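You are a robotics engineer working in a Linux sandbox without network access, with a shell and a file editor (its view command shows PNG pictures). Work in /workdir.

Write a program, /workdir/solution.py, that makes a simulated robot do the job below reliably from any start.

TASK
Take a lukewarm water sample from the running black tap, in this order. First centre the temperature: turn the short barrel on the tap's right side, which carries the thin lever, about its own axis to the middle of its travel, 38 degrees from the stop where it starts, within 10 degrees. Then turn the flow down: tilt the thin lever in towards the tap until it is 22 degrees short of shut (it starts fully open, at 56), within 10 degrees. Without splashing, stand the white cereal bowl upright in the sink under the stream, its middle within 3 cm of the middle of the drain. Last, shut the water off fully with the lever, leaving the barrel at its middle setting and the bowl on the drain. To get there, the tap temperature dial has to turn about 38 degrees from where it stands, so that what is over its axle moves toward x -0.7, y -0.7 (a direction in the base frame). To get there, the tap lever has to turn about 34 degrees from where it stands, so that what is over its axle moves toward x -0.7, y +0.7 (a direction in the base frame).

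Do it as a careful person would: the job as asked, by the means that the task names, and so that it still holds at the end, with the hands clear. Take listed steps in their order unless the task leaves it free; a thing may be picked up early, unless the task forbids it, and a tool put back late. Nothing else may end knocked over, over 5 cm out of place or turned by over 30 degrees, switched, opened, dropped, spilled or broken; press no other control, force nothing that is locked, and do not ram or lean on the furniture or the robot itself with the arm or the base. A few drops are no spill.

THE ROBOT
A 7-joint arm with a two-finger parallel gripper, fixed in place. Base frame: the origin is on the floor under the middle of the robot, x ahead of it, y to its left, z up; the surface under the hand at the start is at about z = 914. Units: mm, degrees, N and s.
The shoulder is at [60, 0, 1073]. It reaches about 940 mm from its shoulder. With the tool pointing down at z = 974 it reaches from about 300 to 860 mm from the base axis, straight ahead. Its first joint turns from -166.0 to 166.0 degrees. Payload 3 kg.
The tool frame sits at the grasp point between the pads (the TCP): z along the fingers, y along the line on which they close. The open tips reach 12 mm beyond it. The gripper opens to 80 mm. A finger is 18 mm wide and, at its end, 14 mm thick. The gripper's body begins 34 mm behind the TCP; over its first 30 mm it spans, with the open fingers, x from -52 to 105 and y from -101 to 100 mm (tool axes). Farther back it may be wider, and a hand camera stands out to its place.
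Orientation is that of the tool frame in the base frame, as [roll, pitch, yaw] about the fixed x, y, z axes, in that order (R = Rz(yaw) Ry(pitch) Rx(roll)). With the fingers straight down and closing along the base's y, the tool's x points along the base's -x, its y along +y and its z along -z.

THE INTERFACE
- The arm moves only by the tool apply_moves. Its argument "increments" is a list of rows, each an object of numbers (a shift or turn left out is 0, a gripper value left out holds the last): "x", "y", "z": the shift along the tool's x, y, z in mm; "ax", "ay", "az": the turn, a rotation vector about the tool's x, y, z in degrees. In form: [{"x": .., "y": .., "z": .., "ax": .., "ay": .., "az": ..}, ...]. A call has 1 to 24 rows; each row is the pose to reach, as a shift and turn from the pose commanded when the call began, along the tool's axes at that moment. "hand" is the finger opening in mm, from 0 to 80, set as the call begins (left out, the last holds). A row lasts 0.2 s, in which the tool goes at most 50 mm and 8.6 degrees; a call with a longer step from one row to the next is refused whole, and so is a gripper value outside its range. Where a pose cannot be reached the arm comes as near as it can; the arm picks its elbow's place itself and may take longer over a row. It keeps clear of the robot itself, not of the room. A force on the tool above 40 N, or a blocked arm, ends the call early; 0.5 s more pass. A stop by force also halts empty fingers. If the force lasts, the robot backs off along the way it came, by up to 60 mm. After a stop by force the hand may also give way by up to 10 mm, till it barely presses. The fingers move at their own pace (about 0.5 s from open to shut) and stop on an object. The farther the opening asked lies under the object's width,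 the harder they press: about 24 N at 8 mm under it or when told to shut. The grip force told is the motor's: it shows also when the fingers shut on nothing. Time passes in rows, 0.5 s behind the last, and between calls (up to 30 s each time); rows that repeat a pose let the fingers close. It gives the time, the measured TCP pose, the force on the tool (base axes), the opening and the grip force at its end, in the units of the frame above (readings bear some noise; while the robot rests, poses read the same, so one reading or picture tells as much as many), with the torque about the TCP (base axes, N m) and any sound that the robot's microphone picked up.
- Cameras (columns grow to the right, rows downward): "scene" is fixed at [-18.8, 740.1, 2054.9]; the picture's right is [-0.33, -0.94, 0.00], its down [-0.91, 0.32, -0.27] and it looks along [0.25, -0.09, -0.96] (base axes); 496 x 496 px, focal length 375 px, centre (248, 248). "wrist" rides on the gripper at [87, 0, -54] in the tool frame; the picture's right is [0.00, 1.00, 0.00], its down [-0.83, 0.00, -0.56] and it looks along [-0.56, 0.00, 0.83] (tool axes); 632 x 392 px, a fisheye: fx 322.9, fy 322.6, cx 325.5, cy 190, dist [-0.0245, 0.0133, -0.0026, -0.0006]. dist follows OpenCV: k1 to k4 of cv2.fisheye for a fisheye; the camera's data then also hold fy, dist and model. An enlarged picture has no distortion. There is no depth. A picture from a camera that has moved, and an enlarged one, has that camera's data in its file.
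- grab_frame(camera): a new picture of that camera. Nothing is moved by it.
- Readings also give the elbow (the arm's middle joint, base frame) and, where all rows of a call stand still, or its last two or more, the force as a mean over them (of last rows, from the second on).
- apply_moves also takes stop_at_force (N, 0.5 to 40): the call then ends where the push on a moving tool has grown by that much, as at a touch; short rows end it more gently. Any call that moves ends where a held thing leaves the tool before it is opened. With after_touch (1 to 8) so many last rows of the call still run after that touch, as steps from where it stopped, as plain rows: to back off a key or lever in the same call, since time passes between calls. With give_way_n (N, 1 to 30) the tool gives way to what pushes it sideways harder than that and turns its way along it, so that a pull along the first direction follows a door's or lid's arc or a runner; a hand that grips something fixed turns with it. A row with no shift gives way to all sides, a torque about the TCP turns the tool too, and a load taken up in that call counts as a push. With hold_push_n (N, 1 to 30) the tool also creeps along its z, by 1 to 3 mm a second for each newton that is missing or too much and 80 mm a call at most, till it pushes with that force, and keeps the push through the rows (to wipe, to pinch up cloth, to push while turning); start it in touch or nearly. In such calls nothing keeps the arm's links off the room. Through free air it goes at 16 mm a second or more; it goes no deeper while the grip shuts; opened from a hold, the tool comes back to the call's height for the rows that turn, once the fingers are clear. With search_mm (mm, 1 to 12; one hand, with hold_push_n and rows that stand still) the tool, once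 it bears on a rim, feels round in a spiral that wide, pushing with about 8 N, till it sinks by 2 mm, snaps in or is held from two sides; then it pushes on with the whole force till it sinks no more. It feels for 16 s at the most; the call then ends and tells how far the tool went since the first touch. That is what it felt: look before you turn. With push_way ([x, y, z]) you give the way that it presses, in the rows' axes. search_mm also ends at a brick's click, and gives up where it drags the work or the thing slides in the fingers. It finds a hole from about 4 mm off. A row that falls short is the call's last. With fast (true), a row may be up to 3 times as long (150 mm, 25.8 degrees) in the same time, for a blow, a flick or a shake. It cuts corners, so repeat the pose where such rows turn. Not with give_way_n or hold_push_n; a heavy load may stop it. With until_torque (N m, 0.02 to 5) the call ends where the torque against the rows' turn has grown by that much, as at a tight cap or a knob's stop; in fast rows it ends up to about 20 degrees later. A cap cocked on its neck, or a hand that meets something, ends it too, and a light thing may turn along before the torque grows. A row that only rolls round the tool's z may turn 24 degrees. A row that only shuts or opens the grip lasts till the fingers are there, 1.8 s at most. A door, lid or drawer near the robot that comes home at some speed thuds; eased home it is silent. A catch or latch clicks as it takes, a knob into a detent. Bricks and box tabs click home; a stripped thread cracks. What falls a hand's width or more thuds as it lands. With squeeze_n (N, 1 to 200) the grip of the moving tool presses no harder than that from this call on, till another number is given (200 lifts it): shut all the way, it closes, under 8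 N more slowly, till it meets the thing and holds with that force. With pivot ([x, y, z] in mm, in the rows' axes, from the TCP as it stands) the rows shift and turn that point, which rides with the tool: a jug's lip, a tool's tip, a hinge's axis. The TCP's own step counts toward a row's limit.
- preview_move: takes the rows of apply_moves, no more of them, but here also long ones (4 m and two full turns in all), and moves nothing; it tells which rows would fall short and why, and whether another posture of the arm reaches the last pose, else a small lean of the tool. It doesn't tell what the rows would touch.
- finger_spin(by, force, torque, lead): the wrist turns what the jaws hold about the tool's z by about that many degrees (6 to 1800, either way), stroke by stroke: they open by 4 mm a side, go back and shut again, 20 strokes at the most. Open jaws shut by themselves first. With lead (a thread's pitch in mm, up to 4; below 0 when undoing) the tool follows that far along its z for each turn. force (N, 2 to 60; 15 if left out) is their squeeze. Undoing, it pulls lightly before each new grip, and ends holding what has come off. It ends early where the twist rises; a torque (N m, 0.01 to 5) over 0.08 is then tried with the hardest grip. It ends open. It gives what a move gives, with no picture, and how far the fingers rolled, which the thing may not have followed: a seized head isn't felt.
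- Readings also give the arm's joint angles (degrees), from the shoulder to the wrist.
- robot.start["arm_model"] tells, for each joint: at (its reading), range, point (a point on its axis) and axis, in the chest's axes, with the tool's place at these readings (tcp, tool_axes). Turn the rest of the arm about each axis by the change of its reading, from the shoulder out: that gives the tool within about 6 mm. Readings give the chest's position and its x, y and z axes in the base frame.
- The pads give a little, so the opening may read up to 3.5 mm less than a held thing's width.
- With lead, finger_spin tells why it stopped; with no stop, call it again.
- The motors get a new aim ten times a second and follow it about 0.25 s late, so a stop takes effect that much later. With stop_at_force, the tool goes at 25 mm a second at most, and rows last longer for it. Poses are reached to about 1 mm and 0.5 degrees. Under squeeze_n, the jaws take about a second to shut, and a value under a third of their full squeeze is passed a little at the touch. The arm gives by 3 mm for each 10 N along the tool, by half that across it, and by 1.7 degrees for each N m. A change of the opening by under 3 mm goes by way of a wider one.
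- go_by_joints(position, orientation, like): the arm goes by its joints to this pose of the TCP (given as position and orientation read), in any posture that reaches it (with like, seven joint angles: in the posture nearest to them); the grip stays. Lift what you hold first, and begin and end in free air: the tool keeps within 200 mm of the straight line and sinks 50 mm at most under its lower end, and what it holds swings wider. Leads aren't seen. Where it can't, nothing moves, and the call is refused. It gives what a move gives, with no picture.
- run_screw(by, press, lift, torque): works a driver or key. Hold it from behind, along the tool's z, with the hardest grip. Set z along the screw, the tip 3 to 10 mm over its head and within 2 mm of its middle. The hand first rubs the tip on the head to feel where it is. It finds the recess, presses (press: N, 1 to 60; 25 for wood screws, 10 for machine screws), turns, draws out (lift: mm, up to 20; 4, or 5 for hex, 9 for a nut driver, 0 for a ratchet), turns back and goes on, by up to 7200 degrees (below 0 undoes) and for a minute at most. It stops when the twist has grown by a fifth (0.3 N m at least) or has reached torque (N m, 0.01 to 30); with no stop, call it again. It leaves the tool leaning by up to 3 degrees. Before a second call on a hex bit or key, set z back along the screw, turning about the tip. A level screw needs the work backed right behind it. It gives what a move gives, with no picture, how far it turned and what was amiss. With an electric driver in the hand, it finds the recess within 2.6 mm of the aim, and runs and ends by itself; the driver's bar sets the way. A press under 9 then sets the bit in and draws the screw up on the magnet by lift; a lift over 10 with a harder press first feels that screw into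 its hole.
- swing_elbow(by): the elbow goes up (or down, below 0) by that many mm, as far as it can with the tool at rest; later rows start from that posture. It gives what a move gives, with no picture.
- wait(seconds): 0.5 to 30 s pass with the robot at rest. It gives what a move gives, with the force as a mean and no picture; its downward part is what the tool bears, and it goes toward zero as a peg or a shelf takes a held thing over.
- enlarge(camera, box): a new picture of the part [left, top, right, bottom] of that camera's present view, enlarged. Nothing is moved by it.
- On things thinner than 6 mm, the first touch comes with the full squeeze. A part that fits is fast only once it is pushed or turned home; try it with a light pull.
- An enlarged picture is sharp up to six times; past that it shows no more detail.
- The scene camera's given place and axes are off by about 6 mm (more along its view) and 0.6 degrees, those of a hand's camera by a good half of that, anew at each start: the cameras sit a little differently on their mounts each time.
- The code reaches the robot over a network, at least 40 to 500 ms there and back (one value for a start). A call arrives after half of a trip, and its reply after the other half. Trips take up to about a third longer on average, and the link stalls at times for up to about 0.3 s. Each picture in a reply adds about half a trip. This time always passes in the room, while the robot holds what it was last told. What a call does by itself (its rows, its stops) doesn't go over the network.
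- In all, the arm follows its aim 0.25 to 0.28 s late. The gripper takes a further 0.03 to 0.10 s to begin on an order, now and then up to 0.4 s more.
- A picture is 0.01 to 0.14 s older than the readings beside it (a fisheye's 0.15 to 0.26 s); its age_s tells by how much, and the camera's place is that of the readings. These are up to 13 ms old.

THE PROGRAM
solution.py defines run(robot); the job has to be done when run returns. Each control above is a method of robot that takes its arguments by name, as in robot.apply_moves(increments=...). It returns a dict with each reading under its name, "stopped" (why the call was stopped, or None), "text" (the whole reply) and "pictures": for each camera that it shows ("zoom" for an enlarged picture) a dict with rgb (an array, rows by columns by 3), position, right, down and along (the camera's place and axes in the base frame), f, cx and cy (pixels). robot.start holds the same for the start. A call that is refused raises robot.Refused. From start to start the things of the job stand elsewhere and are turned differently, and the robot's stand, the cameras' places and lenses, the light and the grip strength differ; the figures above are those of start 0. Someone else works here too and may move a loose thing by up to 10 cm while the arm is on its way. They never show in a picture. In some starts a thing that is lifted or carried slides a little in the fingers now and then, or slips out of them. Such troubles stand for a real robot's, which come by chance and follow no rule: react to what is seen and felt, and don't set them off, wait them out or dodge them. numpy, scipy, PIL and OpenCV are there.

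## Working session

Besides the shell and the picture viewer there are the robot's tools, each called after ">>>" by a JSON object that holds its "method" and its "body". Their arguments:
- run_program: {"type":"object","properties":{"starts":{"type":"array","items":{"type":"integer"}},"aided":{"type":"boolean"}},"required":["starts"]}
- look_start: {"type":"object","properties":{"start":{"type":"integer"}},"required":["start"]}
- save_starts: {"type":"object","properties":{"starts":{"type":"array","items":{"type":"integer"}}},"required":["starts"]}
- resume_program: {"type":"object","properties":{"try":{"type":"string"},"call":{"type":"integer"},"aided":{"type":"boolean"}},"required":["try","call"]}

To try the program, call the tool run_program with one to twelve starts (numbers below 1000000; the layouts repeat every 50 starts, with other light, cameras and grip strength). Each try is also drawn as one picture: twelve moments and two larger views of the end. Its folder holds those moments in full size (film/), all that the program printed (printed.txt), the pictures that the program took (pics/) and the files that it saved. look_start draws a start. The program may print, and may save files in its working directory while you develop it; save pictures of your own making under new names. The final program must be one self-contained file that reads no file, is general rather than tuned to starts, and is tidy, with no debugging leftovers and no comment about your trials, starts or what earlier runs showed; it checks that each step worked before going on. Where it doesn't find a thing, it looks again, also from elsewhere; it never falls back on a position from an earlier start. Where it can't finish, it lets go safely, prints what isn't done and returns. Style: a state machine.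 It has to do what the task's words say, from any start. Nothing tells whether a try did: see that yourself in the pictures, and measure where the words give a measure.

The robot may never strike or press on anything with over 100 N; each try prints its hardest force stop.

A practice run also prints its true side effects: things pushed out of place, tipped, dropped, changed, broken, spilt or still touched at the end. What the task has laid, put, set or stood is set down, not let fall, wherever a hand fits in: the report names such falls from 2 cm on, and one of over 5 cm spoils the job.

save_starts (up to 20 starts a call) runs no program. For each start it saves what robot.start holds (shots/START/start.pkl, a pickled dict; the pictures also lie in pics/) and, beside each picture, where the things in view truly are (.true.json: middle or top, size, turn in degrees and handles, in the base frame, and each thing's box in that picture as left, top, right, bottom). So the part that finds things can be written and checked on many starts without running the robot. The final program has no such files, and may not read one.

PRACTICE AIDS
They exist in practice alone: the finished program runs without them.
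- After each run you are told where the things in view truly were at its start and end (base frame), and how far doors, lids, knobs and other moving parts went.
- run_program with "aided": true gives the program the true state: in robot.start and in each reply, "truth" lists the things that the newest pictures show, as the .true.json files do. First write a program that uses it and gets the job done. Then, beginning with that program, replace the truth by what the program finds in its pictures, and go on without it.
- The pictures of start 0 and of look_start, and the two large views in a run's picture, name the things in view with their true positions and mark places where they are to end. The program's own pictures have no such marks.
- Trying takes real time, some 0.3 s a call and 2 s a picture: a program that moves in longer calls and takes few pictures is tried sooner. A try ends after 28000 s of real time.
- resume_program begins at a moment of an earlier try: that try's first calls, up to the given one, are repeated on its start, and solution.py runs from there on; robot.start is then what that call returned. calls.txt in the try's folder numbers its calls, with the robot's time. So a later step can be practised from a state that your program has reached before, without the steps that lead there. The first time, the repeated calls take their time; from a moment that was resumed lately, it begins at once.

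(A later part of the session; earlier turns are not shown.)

```bash
cd /workdir; cat dev/act.py
```

```text
class Trouble(Exception):
    """A step went otherwise than planned; the text says how."""


class Arm:
    """Moves the tool along straight lines.  `aim` is the pose last commanded and `pose` the one measured."""

    def __init__(self, robot):
        self.robot = robot
        self.read(robot.start)
        self.aim = self.pose

    def read(self, reply):
        self.pose = Frame(reply["position"], Rotation.from_euler("xyz", reply["orientation"], degrees=True).as_matrix())
        self.opening = reply["opening"]

    def go(self, *poses, step=40, rest=0, **options):
        """Go through the poses and rest for some rows.  Returns whether a touch that was asked for ended it."""
        rows = [self.aim]
        for pose in poses:
            start = rows[-1]
            shift, rotation = start.gap(pose)
            count = int(max(np.linalg.norm(shift) / step, np.linalg.norm(rotation) / 7)) + 1
            rows += [start.moved(shift * k / count, rotation * k / count) for k in range(1, count + 1)]
        rows = rows[1:] + rows[-1:] * rest
        for first in range(0, len(rows), 24):
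            part = rows[first:first + 24]
            increments = [dict(zip(("x", "y", "z", "ax", "ay", "az"), np.concatenate(self.aim.gap(row)).tolist()))
                          for row in part]
            reply = self.robot.apply_moves(increments=increments, **options)
            self.read(reply)
            miss, twist = map(np.linalg.norm, self.pose.gap(part[-1]))
            self.aim = self.pose if reply["stopped"] or miss > 2.5 or twist > 1.5 else part[-1]
            if reply["stopped"] and "as much as was asked" in reply["stopped"]:
                return True
            if reply["stopped"] or miss > 15 or twist > 8:
                raise Trouble(reply["stopped"] or "the arm fell short of its aim")
        return False

    def grip(self, opening, **options):
        self.go(rest=4 if opening == 0 else 3, hand=opening, **options)

    def back_off(self, distance, **options):
        self.go(self.aim.moved(-distance * UP), **options)


def pointing(place, azimuth, dip):
    """A tool pose with the hand camera on its lower side."""
    return Frame(place, axes_from(heading(azimuth, dip), -UP))


def limited(vector, most):
    return vector * min(1.0, most / max(np.linalg.norm(vector), 1e-9))


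def levelling(axis):
    """The rotation vector that turns an axis upright."""
    return unit(np.cross(axis, UP)) * np.degrees(np.arccos(np.clip(axis[2], -1, 1)))


def lever_grip(tilt, dial):
    """The tool's pose for holding the lever near its end, so that it can tilt between the pads."""
    way = heading(30, 48)
    across = unit(np.cross(way, lever_frame(OPEN_TILT, dial).axes[:, 2]))
    x = np.cross(across, way)
    return Frame(lever_frame(tilt, dial).out(49 * UP), axes_from(way, -x * np.sign(x[1])))


def rim_grip(bowl, side):
    """The tool's pose for holding the bowl's rim at the azimuth `side`; it follows a tilted bowl only partly."""
    tilt = -levelling(bowl.axes[:, 2])
    exact = turn(tilt) @ turn(UP * side)
    return Frame(bowl.origin + exact @ RIM_GRIP.origin, turn(limited(tilt, MOST_LEAN)) @ turn(UP * side) @ RIM_GRIP.axes)


def tilted(frame, angles):
    """The frame itself, then copies of it tilted by these angles in several directions."""
    return [frame] + [frame.moved([0, 0, 0], way * angle) for angle in angles for way in heading(np.arange(0, 360, 60))]


OPEN_TILT, LOW_TILT, MIDDLE_DIAL = 56.0, 22.0, 38.0
TILT_LAG = 5.0
MOST_LEAN = 8.0
RIM_GRIP = Frame([68.5, 0, 51], axes_from(heading(180, 72), [0, 1, 0]) @ turn([0, 8, 0]))
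FIRST_AXIS = np.array([60.0, 0.0, 0.0])

# Tool poses in the sink frame, and the areas (u range, v range, height) where the bowl can stand.
OVERVIEW = pointing((-420, -300, 1230), 35, 68)
HUB = pointing((-300, -250, 1150), 25, 62)
LEVER_VIEWS = pointing((-200, -140, 1050), 22, 56), pointing((-260, -210, 1070), 28, 60)
SEARCH_VIEWS = (pointing((-300, -480, 1230), -20, 85), pointing((-300, -720, 1230), -10, 88),
                pointing((-300, -150, 1150), 30, 88))
COUNTER, BASIN = ((-520, 0), (-900, -400), COUNTER_Z), ((-420, -100), (-330, 330), BASIN_Z)


class Job:
    """The state machine.  Each state is a method that does one step, checks it and returns the next state."""

    TRIES = 6

    def __init__(self, robot):
        self.robot, self.arm = robot, Arm(robot)
        self.sink, self.mount = None, np.zeros(6)
        self.lever, self.drain, self.bowl, self.held = np.array([OPEN_TILT, 0.0]), None, None, None
        self.visits = Counter()
        self.undone = ["centre the temperature", "turn the flow down", "stand the bowl on the drain",
                       "shut the water off"]

    def run(self):
        state = self.find_sink
        while state:
            self.visits[state] += 1
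            if self.visits[state] > self.TRIES:
                return self.give_up()
            print("Step:", state.__name__)
            try:
                state = state()
            except (Trouble, self.robot.Refused) as trouble:
                print("Trouble:", trouble)
                state = self.recover(state)
        print("Done.")

    # States

    def find_sink(self):
        """Find the sink roughly; each further try looks from another place close to the robot."""
        tries = self.visits[self.find_sink]
        if tries > 1:
            x, y, _ = self.robot.start["position"] - FIRST_AXIS
            azimuth = np.degrees(np.arctan2(y, x)) + (0, 35, -35)[(tries - 2) % 3]
            self.arm.go(pointing(FIRST_AXIS + 350 * heading(azimuth) + 1300 * UP, azimuth, 70), rest=2, hand=80)
        for camera in ("scene", "wrist"):
            score, sink = find_sink(self.look(camera))
            if score > 0.9:
                self.sink = sink
                return self.measure_tap
        raise Trouble("the sink isn't in sight")

    def measure_tap(self):
        """Pin down the sink frame and the hand camera's mounting from three views of the tap."""
        self.go(OVERVIEW, rest=2, hand=80)
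        self.mount = fit_mount(self.look())
        views = [self.look()]
        sink, score = snap_to_tap(views[0], self.sink, self.lever)
        if score < 0.6:
            raise Trouble("the tap isn't where the first look put it")
        for pose in (lever_grip(*self.lever).moved(-150 * UP), LEVER_VIEWS[0], None):
            sink, mount, share = fit_tap(views, sink, self.lever, self.mount)
            if share < 0.55:
                raise Trouble("the views of the tap disagree")
            self.sink, self.mount = sink, mount
            if pose:
                self.go(pose, rest=2)
                views.append(self.look())
        return self.centre_dial

    def centre_dial(self):
        tilt, dial = self.read_lever()
        if abs(dial - MIDDLE_DIAL) > 5:
            self.work_lever(tilt, MIDDLE_DIAL)
            return self.centre_dial
        self.finished("centre the temperature")
        return self.lower_flow

    def lower_flow(self):
        tilt, dial = self.read_lever()
        if abs(tilt - LOW_TILT) > 5 or abs(dial - MIDDLE_DIAL) > 7:
            self.work_lever(LOW_TILT + TILT_LAG * np.sign(LOW_TILT - tilt), MIDDLE_DIAL)
            return self.lower_flow
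        self.finished("turn the flow down")
        return self.find_drain

    def find_drain(self):
        """Measure the drain with the hand turned as it will be when it sets the bowl down."""
        tries = self.visits[self.find_drain] - 1
        self.enter_basin(self.carrying(spot(-235, -10 - 15 * tries, 780 + 10 * tries)), hand=80)
        self.drain, contrast = find_drain(self.look(), self.sink)
        if contrast < 0.012:
            raise Trouble("the drain isn't in sight")
        return self.find_bowl

    def find_bowl(self):
        """Look for the bowl with the scene camera, then with the hand camera from above counter and basin."""
        poses = SEARCH_VIEWS if self.visits[self.find_bowl] % 3 == 0 else (None, *SEARCH_VIEWS)
        for pose in poses:
            if pose:
                self.withdraw()
                self.go(pose, rest=2, hand=80)
            view = self.look("wrist" if pose else "scene")
            self.bowl = self.search(view, *COUNTER) or self.search(view, *BASIN)
            if self.bowl:
                return self.reach_bowl
        raise Trouble("the bowl isn't in sight")

    def reach_bowl(self):
        """Hover over the bowl and see where it is now."""
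        u, v, z = self.bowl.origin
        if in_basin(self.bowl):
            self.enter_basin(self.carrying(spot(min(u, -235), v, 830)), hand=40)
        else:
            if self.tool().origin[1] > -400:
                self.withdraw()
            hover = rim_grip(spot(u, v, z + 175), self.side_at(self.bowl))
            self.go(self.tool_raised_to(hover.origin[2]), hover, rest=2, hand=40)
        foot = BASIN_Z if in_basin(self.bowl) else COUNTER_Z
        self.bowl = self.search(self.look(), (u - 130, u + 130), (v - 130, v + 130), foot)
        return self.pick_bowl if self.bowl else self.find_bowl

    def pick_bowl(self):
        """Come down on the rim, making sure on the way that the bowl is still there, and lift it."""
        side = self.side_at(self.bowl)
        spread = [10, 10, 5, 8, 8] if in_basin(self.bowl) else [10, 10, 1, 1, 1]
        self.go(rim_grip(self.bowl, side).moved(-55 * UP), rest=2, hand=40)
        bowl = fit_bowl(self.look(), self.sink, [self.bowl], spread)
        if bowl is None:
            return self.reach_bowl
        grip = rim_grip(bowl, side)
        self.go(grip.moved(-40 * UP), step=15)
        if self.go(grip, step=8, stop_at_force=8):
            raise Trouble("a finger met the bowl")
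        self.arm.grip(0, squeeze_n=200)
        if not self.holds_something():
            raise Trouble("the fingers shut on nothing")
        self.bowl, self.held = bowl, RIM_GRIP.inverse()
        self.go(self.tool_raised_to(self.tool().origin[2] + 30), step=10, rest=2)
        self.check_hold()
        return self.carry_bowl

    def carry_bowl(self):
        """Carry the bowl low, clear of what stands along the wall, and down into the basin beside the stream."""
        bowl = self.tool() @ self.held
        if not in_basin(bowl):
            u, v, _ = bowl.origin
            self.go(self.carrying(spot(min(u, -330), v, 950)), self.carrying(spot(-290, -270, 950)), step=25, rest=2)
            self.check_hold()
            self.go(self.carrying(spot(-255, -130, 860)), self.carrying(spot(-258, -20, 790)), step=25, rest=2)
            self.check_hold()
        return self.set_bowl

    def set_bowl(self):
        """Lower the bowl's foot into the drain; where it lands on the lip, feel for the hole close by."""
        self.go(self.carrying(spot(*self.drain, BASIN_Z + 50)), self.setting([0, 0], 20), step=25, rest=2)
        self.check_hold()
        for shift in ([0, 0], *5 * heading(np.array([0, 180, 90, 270]))[:, :2], [0, 0]):
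            above = self.setting(shift, 10)
            self.go(self.tool_raised_to(above.origin[2]), above, step=10)
            touched = self.go(self.setting(shift, -22), step=4, stop_at_force=4)
            if not touched or (self.tool() @ self.held).origin[2] < BASIN_Z - 2.5:
                break
        self.bowl = self.tool() @ self.held
        self.let_go()
        return self.check_bowl

    def check_bowl(self):
        self.enter_basin(self.carrying(spot(-230, self.drain[1], 820)))
        self.bowl = fit_bowl(self.look(), self.sink, tilted(spot(*self.drain, BASIN_Z - 8), [18]), [12, 12, 5, 12, 12])
        if self.bowl is None:
            return self.find_bowl
        offset = np.linalg.norm(self.bowl.out(UP * RIM_HEIGHT / 2)[:2] - self.drain)
        print(f"The bowl is {offset:.0f} mm off the drain and leans {self.bowl.tilt():.0f} degrees.")
        if offset > 15 or self.bowl.tilt() > 7:
            return self.pick_bowl
        self.finished("stand the bowl on the drain")
        return self.shut_off

    def shut_off(self):
        """Push the lever against its stop, and see that it stays there with the barrel still centred."""
        self.withdraw()
        at_stop = self.work_lever(-14, MIDDLE_DIAL, stop_at_force=14)
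        tilt, dial = self.read_lever()
        if not at_stop or tilt > 4 or abs(dial - MIDDLE_DIAL) > 7:
            return self.shut_off
        self.finished("shut the water off")
        self.go(HUB)
        return None

    # Trouble

    def recover(self, state):
        """Get clear after trouble in a state, and choose where to go on."""
        if state in (self.find_sink, self.measure_tap):
            return self.find_sink
        try:
            if self.held and self.holds_something():
                self.go(self.tool_raised_to(self.tool().origin[2] + 15), step=10)
                return self.carry_bowl
            self.let_go()
        except (Trouble, self.robot.Refused) as trouble:
            print("Trouble:", trouble)
        if state in (self.reach_bowl, self.pick_bowl, self.carry_bowl, self.set_bowl):
            return self.find_bowl
        return state

    def give_up(self):
        try:
            if self.held and self.holds_something():
                self.go(self.tool_raised_to(BASIN_Z), step=5, stop_at_force=4)
            if self.sink:
                self.let_go()
                self.withdraw()
        except (Trouble, self.robot.Refused) as trouble:
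            print("Trouble:", trouble)
        print("Not done:", "; ".join(self.undone))

    def finished(self, step):
        self.undone = [other for other in self.undone if other != step]

    # Looking

    def look(self, camera="wrist"):
        picture = self.robot.grab_frame(camera=camera)["pictures"][camera]
        return View(picture, self.arm.pose, self.arm.opening, self.mount) if camera == "wrist" else View(picture)

    def read_lever(self):
        for pose in LEVER_VIEWS:
            self.go(pose, rest=2, hand=80)
            lever, share = fit_lever(self.look(), self.sink)
            if share > 0.7:
                print(f"The lever is at {lever[0]:.1f} and the barrel at {lever[1]:.1f} degrees.")
                self.lever = lever
                return lever
        raise Trouble("the lever can't be made out")

    def search(self, view, us, vs, foot):
        rims = find_rims(view, self.sink, us, vs, foot, 3)
        if foot == COUNTER_Z:
            return fit_bowl(view, self.sink, rims, [8, 8, 1, 1, 1])
        return fit_bowl(view, self.sink, rims + [guess for rim in rims[:1] for guess in tilted(rim, [18])[1:]],
                        [12, 12, 5, 12, 12])

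    def holds_something(self):
        return 5 < self.arm.opening < 22

    def check_hold(self):
        """Make sure that the bowl is still in the hand, and see how it sits there now."""
        if not self.holds_something():
            raise Trouble("the bowl has left the fingers")
        tool = self.tool()
        guesses = [frame @ self.held for frame in tilted(tool, [10, 22])]
        bowl = fit_bowl(self.look(), self.sink, guesses, [10, 10, 10, 10, 10])
        if bowl:
            self.held = tool.inverse() @ bowl

    # Moving

    def go(self, *poses, **options):
        return self.arm.go(*(self.sink @ pose for pose in poses), **options)

    def tool(self):
        return self.sink.inverse() @ self.arm.pose

    def tool_raised_to(self, height):
        aim = self.sink.inverse() @ self.arm.aim
        return Frame([*aim.origin[:2], height], aim.axes)

    def basin_mouth(self):
        return self.carrying(spot(-255, -120, 920))

    def enter_basin(self, pose, **options):
        ways = [pose]
        if not in_basin(self.tool()):
            if self.tool().origin[1] < -300:
                self.withdraw()
            ways.insert(0, self.basin_mouth())
        self.go(*ways, rest=2, **options)

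    def withdraw(self):
        """Bring the empty hand up out of the basin or off the counter, to where all ways meet."""
        tool = self.tool()
        if in_basin(tool):
            self.go(self.basin_mouth(), HUB)
        else:
            self.go(self.tool_raised_to(max(tool.origin[2], 1140 if tool.origin[1] < -400 else 0)), HUB)

    def let_go(self):
        self.held = None
        self.arm.grip(max(36, min(self.arm.opening, 80)))
        self.arm.back_off(50)

    def work_lever(self, tilt, dial, **options):
        """Grip the lever, lead it along its arc to these angles and let go.  Returns whether it met its stop."""
        start = np.maximum(self.lever, 0)
        grip = lever_grip(*start)
        self.go(grip.moved(-120 * UP), grip.moved(-45 * UP), hand=30)
        if self.go(grip, step=10, stop_at_force=8):
            raise Trouble("a finger met the tap")
        self.arm.grip(0, squeeze_n=15)
        if not self.holds_something():
            raise Trouble("the fingers missed the lever")
        at_stop = self.go(*(lever_grip(*angles) for angles in np.linspace(start, (tilt, dial), 13)[1:]), **options)
        self.arm.grip(30)
        self.arm.back_off(120)
        return at_stop

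    def side_at(self, bowl):
        """Where on the rim to hold a bowl at this place: at the front, as far as the arm has room to fold."""
        axis = self.sink.into(FIRST_AXIS)
        if bowl.origin[1] > -380:
            u, v, _ = bowl.origin - axis
            return np.clip(132 + np.degrees(np.arctan2(v, u)), 156, 180)
        for side in range(180, 0, -5):
            wrist = rim_grip(spot(*bowl.origin), side).out(-210 * UP)
            if np.linalg.norm((wrist - axis)[:2]) > 350:
                break
        return side

    def carrying(self, place):
        """The tool's pose for an upright bowl at this place."""
        return rim_grip(place, self.side_at(place))

    def setting(self, shift, height):
        """The tool's pose that puts the foot of the bowl, as it sits in the hand, over the drain."""
        place = spot(*self.drain + shift, BASIN_Z + height)
        axes = self.carrying(place).axes
        axes = turn(limited(levelling(axes @ self.held.axes[:, 2]), MOST_LEAN)) @ axes
        return Frame(place.origin - axes @ self.held.origin, axes)


def in_basin(frame):
    return frame.origin[2] < COUNTER_Z - 10


def run(robot):
    Job(robot).run()
```

```bash
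cd /workdir; cat dev/see.py
```

```text
"""Takes a lukewarm water sample: centre the tap's barrel, turn the flow down,
stand the bowl on the drain, shut the water off.

Lengths are in mm and angles in degrees.  Most geometry is given in the sink frame: its
origin is on the floor under the tap, u points to the wall, v to the left and z up.
"""
from collections import Counter
from functools import partial
from itertools import repeat

import cv2
import numpy as np
from scipy.optimize import least_squares
from scipy.spatial.transform import Rotation

UP = np.array([0.0, 0.0, 1.0])

# Shapes in the sink frame.  A rod is (one end, other end, radius).
COUNTER_Z, BASIN_Z = 914.0, 695.0
NECK = [(0, -4.8, 1025), (0, -4.8, 1132), (-2.8, -5.2, 1150), (-11.7, -6.5, 1164), (-25.4, -8.4, 1173.8),
        (-45, -11.2, 1181.6), (-74, -15.5, 1187.6), (-111, -20.7, 1186), (-141.8, -25.2, 1177.5),
        (-161.4, -28, 1165), (-172.2, -29.5, 1147.6), (-171.6, -29.4, 1129)]
TAP = [((0, -4.8, 916.7), (0, -4.8, 919), 27.0), ((0, -4.8, 919), (0, -4.8, 1025), 22.9),
       ((0, -4.8, 975), (0, -77.3, 975), 22.1)] + [(a, b, 11.8) for a, b in zip(NECK, NECK[1:])]
AXLE = np.array([0.0, -67.0, 975.0])
LEVER_HINGE, LEVER_LENGTH, LEVER_RADIUS = 9.0, 62.0, 5.4
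SPRAYER = [(8, -313, z) for z in (930, 970, 1010, 1050)]
DRAIN, DRAIN_RADIUS = np.array([-164.5, -4.5]), 58.0

# The bowl's outside as (height, radius), from the rim down, and a finger pad's outline in the tool frame.
BOWL_SHAPE = np.array([(68, 73.5), (66.5, 75), (62, 74.3), (56, 73), (46, 70), (36, 65), (26, 58), (16, 49),
                       (6, 39), (0, 35)])
RIM_HEIGHT, RIM_RADIUS = 66.5, 75.0
MOUNT_SPREAD = np.array([3, 3, 4, 0.3, 0.3, 0.3])
PAD = np.array([(9.6, 0.8, 8.4), (9.6, 9.0, 8.4), (9.6, 8.9, -5.6), (-9.6, 8.9, -5.6), (-9.6, 0.8, -5.6)])


def unit(v):
    v = np.asarray(v, float)
    return v / np.maximum(np.linalg.norm(v, axis=-1, keepdims=True), 1e-9)


def turn(vector):
    """Rotation matrix of a rotation vector."""
    return Rotation.from_rotvec(vector, degrees=True).as_matrix()


def heading(azimuth, dip=0.0):
    """Unit vector at an azimuth, dipping below the level."""
    a, d = np.radians(azimuth), np.radians(dip)
    return np.stack([np.cos(a) * np.cos(d), np.sin(a) * np.cos(d), -np.sin(d) + 0 * a], axis=-1)


def axes_from(z, x):
    """Axes (as columns) with this z, and x as near to the given one as can be."""
    z = unit(z)
    x = unit(np.asarray(x, float) - z * np.dot(x, z))
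    return np.column_stack([x, np.cross(z, x), z])


def circle(centre, axis, radius, count):
    frame = axes_from(axis, np.eye(3)[np.argmin(np.abs(axis))])
    return np.asarray(centre) + radius * heading(np.arange(count) * 360 / count) @ frame.T


def grid(*ranges):
    return np.stack(np.meshgrid(*ranges, indexing="ij"), axis=-1).reshape(-1, len(ranges))


class Frame:
    """An origin and axes (as columns)."""

    def __init__(self, origin, axes):
        self.origin, self.axes = np.asarray(origin, float), np.asarray(axes, float)

    def out(self, points):
        return np.asarray(points, float) @ self.axes.T + self.origin

    def into(self, points):
        return (np.asarray(points, float) - self.origin) @ self.axes

    def moved(self, shift, rotation=(0, 0, 0)):
        """This frame shifted along and turned about its own axes."""
        return Frame(self.out(shift), self.axes @ turn(rotation))

    def __matmul__(self, other):
        return Frame(self.out(other.origin), self.axes @ other.axes)

    def gap(self, other):
        """The shift and turn, in this frame's axes, that lead to another frame."""
        return self.into(other.origin), Rotation.from_matrix(self.axes.T @ other.axes).as_rotvec(degrees=True)

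    def inverse(self):
        return Frame(self.into(np.zeros(3)), self.axes.T)

    def tilt(self):
        return np.degrees(np.arccos(np.clip(self.axes[2, 2], -1, 1)))


def spot(u, v, z):
    return Frame([u, v, z], np.eye(3))


def lever_frame(tilt, dial):
    """The lever (along z, from its hinge) when tilted out from shut, on the barrel turned from its stop."""
    return spot(*AXLE).moved([0, 0, 0], [0, -dial, 0]).moved(LEVER_HINGE * UP, [tilt, 0, 0])


def lever_rod(tilt, dial):
    return *lever_frame(tilt, dial).out([0 * UP, LEVER_LENGTH * UP]), LEVER_RADIUS


class View:
    """A picture and the camera that took it; `free` marks the pixels that the hand doesn't hide."""

    def __init__(self, picture, tool=None, opening=80.0, mount=np.zeros(6)):
        self.rgb = cv2.GaussianBlur(picture["rgb"].astype(np.float32), (0, 0), 0.7)
        self.grey = self.rgb.mean(axis=2)
        self.focal = np.array([picture["f"], picture.get("fy", picture["f"])])
        self.centre = np.array([picture["cx"], picture["cy"]]) - 0.5
        self.dist = picture["dist"] if picture.get("model") == "fisheye" else None
        self.given = Frame(picture["position"], np.column_stack([picture[k] for k in ("right", "down", "along")]))
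        self.tool, self.opening = tool, opening
        self.remount(mount)
        self.free = np.ones(self.grey.shape, np.uint8)
        if tool is not None:
            self.hide_hand()
        self.free = cv2.erode(self.free, np.ones((5, 5)), borderValue=0)

    def remount(self, mount):
        self.camera = self.given.moved(mount[:3], mount[3:])

    def hide_hand(self):
        gap = self.opening / 2
        boxes = [grid((-12, 12), side * (gap + np.array(ys)), zs) for side in (-1, 1)
                 for ys, zs in (((-3, 17), (-13, 15)), ((0, 30), (-34, -10)))]
        boxes += [grid((-20, 20), (y, y + 26), (-50, -32)) for y in range(-104, 104, 26)]
        for corners in boxes:
            self.fill(self.free, self.tool.out(corners), 0)
        rows, columns = np.indices(self.grey.shape)
        self.free[np.hypot(columns - self.centre[0], rows - self.centre[1]) > 335] = 0

    def fill(self, mask, points, value=1):
        """Paint the convex outline of the points."""
        hull = cv2.convexHull(np.round(np.clip(self.project(points), -2000, 2000) * 8).astype(np.int32))
        cv2.fillConvexPoly(mask, hull, value, shift=3)

    def project(self, points):
        p = self.camera.into(points)
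        if self.dist is None:
            scale = 1 / np.maximum(p[..., 2], 1.0)
        else:
            off = np.maximum(np.hypot(p[..., 0], p[..., 1]), 1e-9)
            angle = np.minimum(np.arctan2(off, p[..., 2]), 1.5)
            scale = angle * np.polyval([*self.dist[::-1], 1.0], angle ** 2) / off
        return self.centre + self.focal * p[..., :2] * scale[..., None]

    @staticmethod
    def sample(image, pixels):
        """Values at rows of pixels (n, m, 2); zero outside the picture."""
        return cv2.remap(image, pixels.astype(np.float32), None, cv2.INTER_LINEAR)

    def shows(self, pixels):
        return self.sample(self.free, pixels.reshape(-1, *pixels.shape[-2:])).reshape(pixels.shape[:-1]) > 0

    def normals(self, points, tangents, inner):
        """Pixels of outline points, and the outline's normals there, pointing away from `inner`."""
        pixels = self.project(points)
        normals = unit(self.project(points + tangents) - pixels)[:, ::-1] * [1, -1]
        return pixels, normals * np.sign(np.sum(normals * (pixels - self.project(inner)), axis=1))[:, None]

    def edges(self, pixels, normals, reach, dark_inside):
        """The best edge within `reach` pixels along each normal: its offset and its contrast."""
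        offsets = np.arange(-reach - 1, reach + 1.1, 0.5)
        lines = pixels[:, None] + normals[:, None] * offsets[:, None]
        colours = self.sample(self.rgb, lines)
        step = colours[:, 4:] - colours[:, :-4]
        step = step.mean(axis=2) if dark_inside else np.sqrt((step ** 2).mean(axis=2))
        contrast = step / ((colours[:, 4:] + colours[:, :-4]).mean(axis=2) / 2 + 15)
        rows = np.arange(len(pixels))
        best = np.argmax(step * (1 - 0.4 * (offsets[2:-2] / reach) ** 2), axis=1)
        near = np.clip(best[:, None] + np.arange(-3, 4), 0, step.shape[1] - 1)
        weights = np.maximum(step[rows[:, None], near], 1e-3) ** 4
        return np.sum(offsets[2:-2][near] * weights, axis=1) / weights.sum(axis=1), contrast[rows, best]


def rod_outline(view, frame, rods, others=()):
    """Points (in `frame`) on the outline that rods show in a view, with their pixels and normals."""
    eye = frame.into(view.camera.origin)
    mask = np.zeros(view.grey.shape, np.uint8)
    for a, b, radius in (*rods, *others):
        way = np.subtract(b, a)
        view.fill(mask, frame.out(np.vstack([circle(a, way, radius, 24), circle(b, way, radius, 24)])))
    parts = []
    for a, b, radius in rods:
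        a, b = np.array(a, float), np.array(b, float)
        local = axes_from(b - a, eye - a)
        lean = min(radius / np.dot(eye - a, local[:, 0]), 1.0)
        count = max(1, int(np.linalg.norm(b - a) / min(5, radius / 2)))
        spine = a + (b - a) * (np.arange(count)[:, None] + 0.5) / count
        for side in (-1, 1):
            rim = radius * local @ [lean, side * np.sqrt(1 - lean ** 2), 0]
            parts.append(np.hstack([spine + rim, np.tile(local[:, 2], (count, 1)), spine]))
        for end in (a, b):
            ring = circle(end, b - a, radius, int(radius) + 14)
            parts.append(np.hstack([ring, np.cross(local[:, 2], ring - end) / radius, np.tile(end, (len(ring), 1))]))
    points, tangents, inner = np.hsplit(np.vstack(parts), 3)
    pixels, normals = view.normals(frame.out(points), tangents @ frame.axes.T, frame.out(inner))
    across = pixels[:, None] + normals[:, None] * np.array([[1.5], [4.0]])
    keep = ~view.sample(mask, across).any(axis=1) & view.shows(across).all(axis=1)
    return points[keep], pixels[keep], normals[keep]


def tap_outline(view, sink, lever):
    return rod_outline(view, sink, TAP, [lever_rod(*lever)])


def lever_outline(view, sink, lever):
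    """The lever's outline, with its points in the lever's own frame."""
    points, pixels, normals = rod_outline(view, sink, [lever_rod(*lever)], TAP[1:4])
    return lever_frame(*lever).into(points), pixels, normals


def pad_outline(view, tool):
    gap = np.array([0, view.opening / 2, 0])
    sides = np.diff(PAD, axis=0)
    points = (gap + PAD[:-1] + np.linspace(0.25, 0.75, 4)[:, None, None] * sides).reshape(-1, 3)
    points, tangents, inner = (np.vstack([one, one * [1, -1, 1]]) for one in (
        points, np.tile(unit(sides), (4, 1)), np.tile(gap + [0, 3, 3], (len(points), 1))))
    return points, *view.normals(tool.out(points), tangents @ tool.axes.T, tool.out(inner))


def bowl_outline(view, bowl, count=90):
    surface = np.vstack([circle(UP * height, UP, radius, 72) for height, radius in BOWL_SHAPE])
    eye = bowl.into(view.camera.origin)
    middle = UP * RIM_HEIGHT * 0.6
    seen = (surface - eye) @ axes_from(middle - eye, np.cross(middle - eye, [1, 0.3, 0.1]))
    flat = seen[:, :2] / np.maximum(seen[:, 2:], 1.0)
    hull = cv2.convexHull(flat.astype(np.float32), returnPoints=False)[:, 0]
    hull = np.r_[hull, hull[0]]
    run = np.r_[0, np.cumsum(np.linalg.norm(np.diff(flat[hull], axis=0), axis=1))]
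    points = np.column_stack([np.interp(np.arange(count) / count * run[-1], run, c) for c in surface[hull].T])
    tangents = unit(np.roll(points, -1, axis=0) - np.roll(points, 1, axis=0))
    pixels, normals = view.normals(bowl.out(points), tangents @ bowl.axes.T, bowl.out(middle))
    keep = view.shows(pixels[:, None] + normals[:, None] * np.array([[-3.0], [3.0]])).all(axis=1)
    return points[keep], pixels[keep], normals[keep]


def fit_outlines(parts, start, spread, reaches, dark):
    """Fit numbers x, each within about its `spread` of 0, so that outlines lie on edges in pictures.

    parts(x) lists (view, frame, outline function).  Edges are sought within each of `reaches` pixels in turn.
    Returns x, and for each part the share of its outline that was found where it belongs."""
    x, spread = np.array(start, float), np.array(spread, float)

    def misses(x):
        return [np.sum((view.project(frame.out(points)) - found) * normals, axis=1)
                for (view, frame, _), (points, found, normals, _) in zip(parts(x), matches)]

    def soft_misses(x):
        miss = np.concatenate(misses(x)) * 4 / reach
        return np.r_[np.sign(miss) * np.sqrt(np.log1p(miss ** 2)) * weights * reach / 4, x / spread]

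    for reach in reaches:
        matches = []
        for view, frame, outline in parts(x):
            points, pixels, normals = outline(view, frame)
            offsets, contrast = view.edges(pixels, normals, reach, dark) if len(points) else (np.zeros(0),) * 2
            matches.append((points, pixels + normals * offsets[:, None], normals,
                            np.clip(contrast / (0.4 if dark else 0.15), 0, 1)))
        weights = np.concatenate([match[3] for match in matches])
        x = least_squares(soft_misses, x, x_scale=spread, max_nfev=12).x
    return x, [np.sum((np.abs(miss) < 1.4) & (match[3] > 0.3)) / max(len(miss), 25)
               for miss, match in zip(misses(x), matches)]


def darker_inside(view, pixels, normals, gap):
    """How much darker it is just inside than just outside each point of several outlines (n, m, 2); up to 1."""
    inside, outside = (view.sample(view.grey, pixels + side * gap * normals) + 8 for side in (-1, 1))
    return np.clip(np.log(outside / inside), -0.3, 0.8) / 0.8


def snap_to_tap(view, sink, lever):
    """Search round a rough sink frame for the place where the tap's outline fits the view best."""
    for span, yaws, gap in ((56, np.arange(-6, 7, 3.0), 4), (9, np.arange(-4, 4.5, 1.0), 2.5)):
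        points, _, normals = tap_outline(view, sink, lever)
        if len(points) < 60:
            return sink, 0.0
        shifts = grid(np.linspace(-span, span, 21), np.linspace(-span, span, 21), [0.0])
        tries = (view.project(sink.out(shifts[:, None] + points @ turn(UP * yaw).T)) for yaw in yaws)
        scores = np.array([np.mean(darker_inside(view, p, normals, gap) * view.shows(p), axis=1) for p in tries])
        k, n = np.unravel_index(scores.argmax(), scores.shape)
        sink = sink.moved(shifts[n], UP * yaws[k])
    return sink, scores.max()


def fit_mount(view):
    """A first estimate of the hand camera's mounting error, from where it shows the finger pads."""
    def parts(x):
        view.remount(x)
        return [(view, view.tool, pad_outline)]

    view.remount(np.zeros(6))
    points, _, normals = pad_outline(view, view.tool)
    shifts = grid(np.arange(-10, 10.5), np.arange(-10, 10.5), np.arange(-16, 17, 2.0))
    pixels = view.project(view.tool.out(points) - (shifts @ view.given.axes.T)[:, None])
    ranked = shifts[np.argsort(-darker_inside(view, pixels, normals, 4).mean(axis=1))]
    fits = [fit_outlines(parts, [*shift, 0, 0, 0], MOUNT_SPREAD, (8, 4, 2), True) for shift in ranked[:20]]
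    return max(fits, key=lambda fit: fit[1])[0]


def fit_tap(views, sink, lever, mount):
    """Fit the sink frame and the hand camera's mounting error to the tap and the pads in several views.

    Returns both, and the least share of the tap's outline that any view shows where it belongs."""
    level = Frame([*sink.origin[:2], 0.0], sink.axes)

    def parts(x):
        for view in views:
            view.remount(x[4:])
        return [(view, level.moved(x[:3], UP * x[3]), partial(tap_outline, lever=lever)) for view in views] + [
            (view, view.tool, pad_outline) for view in views]

    x, shares = fit_outlines(parts, [0, 0, sink.origin[2], 0, *mount], [30, 30, 1, 5, *MOUNT_SPREAD],
                             (10, 6, 4, 2, 2), True)
    return level.moved(x[:3], UP * x[3]), x[4:], min(shares[:len(views)])


def fit_lever(view, sink):
    """The lever's tilt and the barrel's turn as a view shows them, and the share of the lever's outline found."""
    def contrast(lever):
        _, pixels, normals = lever_outline(view, sink, lever)
        if not len(pixels):
            return 0.0
        inside, outside = view.sample(view.grey, pixels + np.array([-3, 3])[:, None, None] * normals)
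        return np.mean(outside - inside) * min(len(pixels), 20)

    rough = max(grid(np.arange(0, 57, 7.0), np.arange(0, 76, 7.5)), key=contrast)

    def parts(x):
        frame, lever = sink.moved(x[2:]), rough + x[:2]
        return [(view, frame @ lever_frame(*lever), lambda view, _: lever_outline(view, frame, lever)),
                (view, frame, partial(tap_outline, lever=lever))]

    x, shares = fit_outlines(parts, np.zeros(5), [15, 15, 1, 1, 1], (8, 5, 3, 2), True)
    return rough + x[:2], shares[0]


def fit_bowl(view, sink, guesses, spread):
    """The bowl's frame (at its foot, in the sink frame) that fits a view best, or None if no guess leads to it.

    `spread` is how far a guess may be off, in shift (3) and tilt (2)."""
    def place(x):
        return guess.moved(x[:3] + RIM_HEIGHT * UP, [*x[3:], 0]).moved(-RIM_HEIGHT * UP)

    best, bowl = 0.62, None
    for guess, search in [(guess, 2.5) for guess in guesses[:1]] + [(guess, spread[0]) for guess in guesses]:
        scale = view.focal[0] / np.linalg.norm(sink.out(guess.origin) - view.camera.origin)
        reaches = np.round(np.geomspace(np.clip(search * scale, 3, 30), 2, 6))
        x, (share,) = fit_outlines(lambda x: [(view, sink @ place(x), bowl_outline)],
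                                   np.zeros(5), spread, reaches, False)
        if share > best and is_plain(view, sink @ place(x)):
            best, bowl = share, place(x)
        if best > 0.8:
            break
    return bowl


def is_plain(view, bowl):
    """Whether the bowl's mouth shows an even, light surface, unlike the counter or the drain."""
    mouth = np.vstack([circle(UP * RIM_HEIGHT, UP, radius, 60) for radius in (52, 58, 64)])
    pixels = view.project(bowl.out(mouth)).reshape(3, 60, 2)
    shown = view.shows(pixels)
    white = view.sample(view.rgb.min(axis=2), pixels) + 8
    steps = np.abs(np.log(white / np.roll(white, 1, axis=1)))
    return shown.sum() > 60 and np.median(steps[shown]) < 0.04 and np.median(white[shown]) > np.median(
        view.rgb.min(axis=2))


class Plan:
    """A view laid out on level planes, over a grid of places in a frame."""

    def __init__(self, view, frame, us, vs):
        self.view, self.frame, self.cell = view, frame, us[1] - us[0]
        self.places = grid(us, vs, [0.0]).reshape(len(us), len(vs), 3)

    def at(self, image, height):
        """The image on the plane at this height, and where the view shows that plane."""
        pixels = self.view.project(self.frame.out(self.places + UP * height))
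        return self.view.sample(image, pixels), self.view.shows(pixels)

    def slope(self, height):
        """The gradient of the log brightness on a plane (as complex numbers), and where it is known."""
        grey, shown = self.at(self.view.grey, height)
        along_u, along_v = np.gradient(np.log(grey + 8))
        return along_u + 1j * along_v, cv2.erode(np.uint8(shown), np.ones((7, 7)))

    def shifted(self, layer, offset):
        """For each place, the layer's value at this offset from it."""
        du, dv = np.asarray(offset[:2]) / self.cell
        return cv2.warpAffine(layer, np.float32([[1, 0, -dv], [0, 1, -du]]), layer.shape[::-1])


def find_sink(view):
    """A score and the rough sink frame, from the dark tap, the rim's straight edges and the smooth basin."""
    span = np.arange(-1600, 1601, 8.0)
    plan = Plan(view, Frame(np.zeros(3), np.eye(3)), span, span)
    spine = [(0, -5, 940), (0, -5, 990), (0, -40, 975), (0, -65, 975), (0, -5, 1080), *NECK[::2], *NECK[5:8:2], *SPRAYER]
    thin = []
    for *_, height in spine:
        grey, shown = plan.at(view.grey, height)
        grey = cv2.blur(grey, (2, 2)) + 8
        around = cv2.morphologyEx(cv2.medianBlur(grey, 3), cv2.MORPH_CLOSE, np.ones((11, 11)))
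        darker = np.clip(np.log(cv2.blur(around, (3, 3)) / grey) - 0.3, 0, 0.6) / 0.6
        thin.append(np.float32(darker * shown * (grey < 0.6 * np.median(view.grey) + 8)))
    slope, shown = plan.slope(COUNTER_Z)
    grain = cv2.GaussianBlur(np.dstack([(slope ** 2).real, (slope ** 2).imag, np.abs(slope) ** 2]), (0, 0), 1.5)
    grain = np.float32(grain[..., :2] / (grain[..., 2:] + 0.001) * shown[..., None])
    slope, shown = plan.slope(BASIN_Z)
    rough = np.float32(np.clip(cv2.blur(np.abs(slope), (5, 5)) / 0.06, 0, 1) - 0.5) * shown
    lengthwise = grid([-35, -490, -540], np.arange(-350, 351, 100))
    crosswise = grid(np.arange(-450, -49, 100), [-400])
    smooth = grid([-130], [-260, -180, -110, 110, 180, 260])
    found = []
    for yaw in range(0, 360, 3):
        axes = turn(UP * yaw)[:2, :2]

        def mean(layers, points):
            return sum(plan.shifted(layer, axes @ point[:2]) for layer, point in zip(layers, points)) / len(points)

        lined = grain @ np.float32(heading(2 * yaw)[:2])
        score = (mean(thin, spine) + 0.6 * mean(repeat(lined), lengthwise) - 0.3 * mean(repeat(lined), crosswise)
                 - 0.3 * mean(repeat(rough), smooth) + 0.3 * plan.shifted(rough, axes @ DRAIN))
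        depth, side = np.moveaxis(plan.places[..., :2] @ axes, -1, 0)
        score *= (depth > 600) & (np.hypot(depth, side) < 1250)
        found.append((score.max(), Frame(plan.places.reshape(-1, 3)[score.argmax()], turn(UP * yaw))))
    return max(found, key=lambda item: item[0])


def find_drain(view, sink):
    """The drain's middle in the sink frame, from the thin dark line round its flange, and that line's contrast."""
    ring = heading(np.arange(0, 360, 3.0))
    middle, best = np.array([*DRAIN, BASIN_Z]), 0.0
    for span, step, width in ((16, 1.0, 2.5), (2, 0.25, 2.0)):
        across = np.arange(-span, span + step / 2, step)
        tries = middle + grid(across, across, [0.0])
        scores = []
        for radius in DRAIN_RADIUS + np.array([-1.0, 0.0, 1.0]):
            pixels = [view.project(sink.out(tries[:, None] + ring * (radius + k * width))) for k in (-1, 0, 1, 2)]
            inner, line, outer, floor = (np.log(view.sample(view.grey, p) + 8) for p in pixels)
            ridge = np.clip(outer - line, -0.1, 0.15) + 0.5 * np.clip(inner - line, -0.1, 0.15)
            scores.append(np.mean((ridge - np.minimum(np.abs(floor - outer), 0.1)) * view.shows(pixels[1]), axis=1))
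        scores = np.max(scores, axis=0)
        middle, best = tries[scores.argmax()], scores.max()
    return middle[:2], best


def find_rims(view, sink, us, vs, foot, count):
    """Places within these ranges where a white disc as wide as the bowl's rim shows, best first."""
    margin = RIM_RADIUS + 30
    plan = Plan(view, sink, *(np.arange(low - margin, high + margin, 4.0) for low, high in (us, vs)))
    white, shown = plan.at(np.log(view.rgb.min(axis=2) + 8), foot + RIM_HEIGHT)
    white, shown = cv2.GaussianBlur(white, (0, 0), 0.8), cv2.erode(np.float32(shown), np.ones((7, 7)))
    score = np.zeros_like(white)
    for way in heading(np.arange(0, 360, 10.0)):
        deep, inner, outer = (plan.shifted(white, way * (RIM_RADIUS + k)) for k in (-22, -8, 9))
        step = np.clip(inner - outer, -0.3, 0.5) - np.minimum(np.abs(deep - inner), 0.3)
        score += step * plan.shifted(shown, way * RIM_RADIUS)
    peaks = (score == cv2.dilate(score, np.ones((11, 11)))) & (score > 1.5)
    return [spot(u, v, foot) for u, v, _ in plan.places[peaks][np.argsort(-score[peaks])[:count]]]
```

```bash
cd /workdir; cat dev/dbg.py; cat dev/show.sh; ls runs/018_start10 runs/018_start10/film; dev/show.sh runs/018_start10/printed.txt | head -60
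```

```text
# ---- practice-only logging ----
import pickle, builtins
np.set_printoptions(precision=1, suppress=True, linewidth=200)
class Spy:
    def __init__(s, r):
        s.r, s.start, s.Refused, s.n, s.job, s.true, s.last = r, r.start, r.Refused, 0, None, {}, r.start
        s.see(r.start); s.T = None
        if 'sink' in s.true:
            F = turn(UP * (s.true['sink']['yaw'] + 90)); s.T = Frame(np.array([*s.true['sink']['top'][:2], 0]) + F @ [265, 0, 0], F)
    def see(s, rep): s.true.update({x['name']: x for x in rep.get('truth', [])})
    def apply_moves(s, **k):
        rep = s.last = s.r.apply_moves(**k); j = s.job; S = j.sink or spot(0, 0, 0)
        print('    mv t%.1f' % rep['time'], len(k['increments']), {a: b for a, b in k.items() if a != 'increments'}, S.into(rep['position']), 'F', np.array(rep['contact_force']) @ S.axes,
              'T', np.array(rep['wrist_torque']) @ S.axes * 100, 'op', rep['opening'], 'q', np.round(rep['joint angles']).astype(int).tolist(), rep['stopped'] or '', [v for a, v in rep.items() if 'sound' in a or 'hear' in a] or '')
        return rep
    def grab_frame(s, camera):
        rep = s.r.grab_frame(camera=camera); s.see(rep); j = s.job; s.n += 1; p = dict(rep['pictures'][camera])
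        p.update(p=j.arm.pose.origin, R=j.arm.pose.axes, opening=j.arm.opening, true=dict(s.true), mount=j.mount, sink=j.sink and (j.sink.origin, j.sink.axes), drain=j.drain,
                 held=j.held and (j.held.origin, j.held.axes), bowl=j.bowl and (j.bowl.origin, j.bowl.axes), step=s.step)
        if s.T: p.update(o=s.T.origin, F=s.T.axes)
        pickle.dump(p, open('w%02d.pkl' % s.n, 'wb'))
        t = ''
        if s.T and j.sink:
            b = s.true.get('cereal bowl'); t = ('TRUE', [s.true[n]['now'] for n in ('tap lever', 'tap temperature dial') if n in s.true], b and (j.sink.into(b['centre']), b['tilt']), 'cereal bowl' in [x['name'] for x in rep['truth']])
        print('    pic', s.n, camera, *t)
        return rep
def _wrap(name, show):
    f = globals()[name]
    def g(*a, **k):
        r = f(*a, **k); print('      ', name, show(r)); return r
    globals()[name] = g
def run(robot):
    spy = Spy(robot); spy.step = ''
    def pr(*a):
        if a[0] == 'Step:': spy.step = a[1]
        builtins.print(*a)
    globals()['print'] = pr
    rel = lambda f: np.r_[spy.T.gap(f)[0], spy.T.gap(f)[1][2]] if spy.T else f.origin
    shares = []
    fo = fit_outlines
    def fo2(*a):
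        r = fo(*a); shares.append(round(float(r[1][0]), 2)); return r
    globals()['fit_outlines'] = fo2
    def take():
        r = shares[:]; shares.clear(); return r
    _wrap('find_sink', lambda r: (round(float(r[0]), 2), rel(r[1])))
    _wrap('snap_to_tap', lambda r: (rel(r[0]), round(float(r[1]), 2), max(take())))
    _wrap('fit_tap', lambda r: (rel(r[0]), r[1], round(float(r[2]), 2), take() and ''))
    _wrap('fit_lever', lambda r: (r[0], take()))
    _wrap('find_drain', lambda r: (r[0], round(float(r[1]), 3)))
    _wrap('fit_bowl', lambda r: (r and (r.out(34 * UP), 'foot', r.origin, 'lean', r.axes[:2, 2] * 57.3), take()))
    spy.job = Job(spy); spy.job.run()
#!/bin/bash
sed -e 's/array(//g; s/\])/]/g; s/; the commanded pose.*//; s/the force on the tool changed by as much as was asked/TOUCH/; s/  */ /g; s/np.float64//g' "$@"
runs/018_start10:
calls.txt
film
film.png
pics
printed.txt
solution.py
w01.pkl
w02.pkl
w03.pkl
w04.pkl
w05.pkl
w06.pkl
w07.pkl
w08.pkl
w09.pkl
w10.pkl
w11.pkl

runs/018_start10/film:
00_0s.png
01_11s.png
02_16s.png
03_28s.png
04_35s.png
05_47s.png
06_53s.png
07_66s.png
08_72s.png
09_85s.png
10_91s.png
11_99s.png
Step: find_sink
 pic 1 scene
 find_sink (1.0, [-0.5, 4.2, 0. , -3. ])
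Step: measure_tap
 mv t10.8 14 {'hand': 80} [-419.3 -300. 1229.3] F [-0.1 -0.1 0.2] T [0.7 0.7 0. ] op 80.1 q [66, -47, -17, 141, -4, 64, -24] 
 pic 2 wrist TRUE [56.0, 0.0] ([-185.9, -601. , 948. ], 0) True
 pic 3 wrist TRUE [56.0, 0.0] ([-185.9, -601. , 948. ], 0) True
 snap_to_tap ([-6. , -3.7, 0. , 0. ], 0.76, 0.88)
 fit_tap ([ 7.7, 4.9, -0.4, -0.7], [ 1. , -2.8, 2.7, -0.4, 0. , -0.1], 0.86, '')
 mv t15.7 16 {} [ -87.5 -158.2 1122.1] F [ 0.2 0.6 -0.3] T [-0.7 -0.7 0. ] op 80.1 q [86, 21, -34, 100, 50, 30, -149] 
 pic 4 wrist TRUE [56.0, 0.0] ([-217.6, -593.9, 948.4], 0) True
 fit_tap ([ 1.3, -0.4, -2.2, -0.5], [ 1.2, -2.2, 2.2, -0. , -0.1, 0. ], 0.85, '')
 mv t20.2 17 {} [-200.3 -140. 1049.8] F [-0.2 0.4 0.1] T [ 0. -1.4 2. ] op 80.1 q [120, 11, -60, 126, 41, 18, -38] 
 pic 5 wrist TRUE [56.0, 0.0] ([-214. , -587.6, 950.2], 0) True
 fit_tap ([ 1.5, 0.7, -2.3, -0.4], [ 0.8, -2.3, 2.1, -0. , -0. , -0.1], 0.72, '')
Step: centre_dial
 mv t22.0 3 {'hand': 80} [-199.5 -140. 1049.6] F [-0.4 0.3 -0.2] T [0.7 0.7 0. ] op 80.1 q [120, 12, -60, 126, 41, 18, -39] 
 pic 6 wrist TRUE [56.0, 0.0] ([-215. , -588.4, 950.3], 0) True
 fit_lever ([55.6, -1.8], [0.98]
The lever is at 55.6 and the barrel at -1.8 degrees.
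 mv t26.6 17 {'hand': 30} [ -26.8 -122.2 1045.4] F [-0.1 -0.5 -0.5] T [-0.7 0.7 -2. ] op 29.7 q [78, 36, -26, 87, 57, 28, -152] 
 mv t28.2 5 {'stop_at_force': 8} [ -13.4 -121.5 1037.1] F [ 0.1 -0.1 -0.4] T [0. 0. 1.] op 29.7 q [76, 39, -25, 83, 57, 28, -151] stopped in row 3: the arm was blocked
Trouble: stopped in row 3: the arm was blocked
 mv t29.4 3 {'hand': 36} [ -13.1 -121.9 1037.4] F [-0.8 -0.4 0.3] T [-2.1 0.7 -2. ] op 35.9 q [76, 39, -25, 83, 57, 28, -151] 
 mv t30.6 2 {} [ -42.6 -136.2 1072.3] F [-0.1 -0.1 0.4] T [4.9 2.2 3. ] op 35.9 q [78, 31, -26, 92, 55, 27, -152] 
Step: centre_dial
 mv t34.6 17 {'hand': 80} [-200.5 -140. 1050.5] F [ 0.1 -0.8 0.1] T [0.7 0.7 2. ] op 79.9 q [119, 11, -58, 126, 40, 17, -38] 
 pic 7 wrist TRUE [56.0, 0.0] ([-215. , -588.4, 950.3], 0) True
 fit_lever ([55.3, -4.9], [0.98]
The lever is at 55.3 and the barrel at -4.9 degrees.
 mv t39.2 17 {'hand': 30} [ -26. -122.5 1045.3] F [-0.6 -0. 0.5] T [ 0. 0. -2.] op 29.8 q [78, 37, -27, 87, 58, 28, -152] 
 mv t40.9 5 {'stop_at_force': 8} [ -17. -117.4 1039.3] F [-0.3 -0. -0.2] T [0. 0. 0.] op 29.8 q [78, 39, -26, 84, 58, 28, -152] stopped in row 3: the arm was blocked (forearm on something outside)
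Trouble: stopped in row 3: the arm was blocked (forearm on something outside)
 mv t42.3 3 {'hand': 36} [ -17. -117.3 1039. ] F [ 0.2 0.6 -0.2] T [-2.1 -0.7 0. ] op 35.8 q [78, 39, -26, 84, 58, 28, -152] 
 mv t43.4 2 {} [ -46.1 -132.9 1074.8] F [1.1 0.1 0.1] T [-0.7 -2.1 1. ] op 35.8 q [80, 30, -27, 92, 55, 28, -152] 
Step: centre_dial
 mv t47.4 17 {'hand': 80} [-200. -140.1 1048.2] F [ 0. -0.7 -0.6] T [-1.4 -2.8 3. ] op 79.8 q [121, 12, -61, 126, 43, 18, -40] 
 pic 8 wrist TRUE [56.0, 0.0] ([-215. , -588.4, 950.3], 0) True
 fit_lever ([55.9, 4.1], [0.98]
The lever is at 55.9 and the barrel at 4.1 degrees.
 mv t52.0 17 {'hand': 30} [ -28.9 -122.8 1042.1] F [ 0.1 -0.2 -0.4] T [ 0.7 -2.1 0. ] op 30.0 q [79, 36, -27, 87, 58, 28, -151] 
 mv t53.3 5 {'stop_at_force': 8} [ -23. -118.7 1035.4] F [-0.1 0.8 0.3] T [4.2 1.4 1. ] op 30.0 q [78, 38, -26, 86, 58, 28, -150] stopped in row 3: the arm was blocked
Trouble: stopped in row 3: the arm was blocked
 mv t54.7 3 {'hand': 36} [ -23. -118.7 1035.4] F [ 0.8 0.5 -0.1] T [-1.4 1.4 4. ] op 35.9 q [78, 38, -26, 86, 58, 28, -150] 
 mv t55.7 2 {} [ -52.8 -134.7 1071.4] F [ 0.7 -0.6 -0.1] T [-1.4 -0. 1. ] op 35.9 q [80, 30, -28, 94, 55, 27, -150] 
Step: centre_dial
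 mv t59.7 17 {'hand': 80} [-199.9 -139.7 1050.1] F [-0.1 -0.1 0.7] T [ 1.4 0. -2. ] op 79.9 q [120, 12, -60, 126, 41, 17, -39] 
 pic 9 wrist TRUE [56.0, 0.0] ([-215. , -588.4, 950.3], 0) True
 fit_lever ([55.7, -4. ], [1.0]
The lever is at 55.7 and the barrel at -4.0 degrees.
 mv t64.4 17 {'hand': 30} [ -27.5 -122.9 1044.9] F [ 0.2 0.9 -0.5] T [-1.4 -2.8 -2. ] op 30.3 q [79, 36, -27, 87, 58, 28, -153] 
 mv t65.8 5 {'stop_at_force': 8} [ -19.2 -118.3 1035.8] F [-0.6 -0.9 -0.4] T [ 0. -1.4 2. ] op 30.3 q [78, 39, -26, 85, 59, 28, -153] stopped in row 3: the arm was blocked
Trouble: stopped in row 3: the arm was blocked
 mv t67.2 3 {'hand': 36} [ -19.2 -118.3 1035.9] F [0.8 0.7 0.5] T [-1.4 -0. 3. ] op 36.4 q [78, 39, -26, 85, 59, 28, -153] 
 mv t68.3 2 {} [ -48.3 -134.8 1073.5] F [0. 0. 0.6] T [-0.7 -2.1 -1. ] op 36.4 q [80, 30, -28, 93, 56, 28, -152] 
Step: centre_dial
 mv t72.3 17 {'hand': 80} [-200.4 -139.6 1050.4] F [-0.5 0.8 -0.4] T [-0. 1.4 4. ] op 80.0 q [121, 12, -60, 126, 41, 17, -39] 
 pic 10 wrist TRUE [56.0, 0.0] ([-215. , -588.4, 950.3], 0) True
 fit_lever ([55.9, 4.6], [0.93]
The lever is at 55.9 and the barrel at 4.6 degrees.
```

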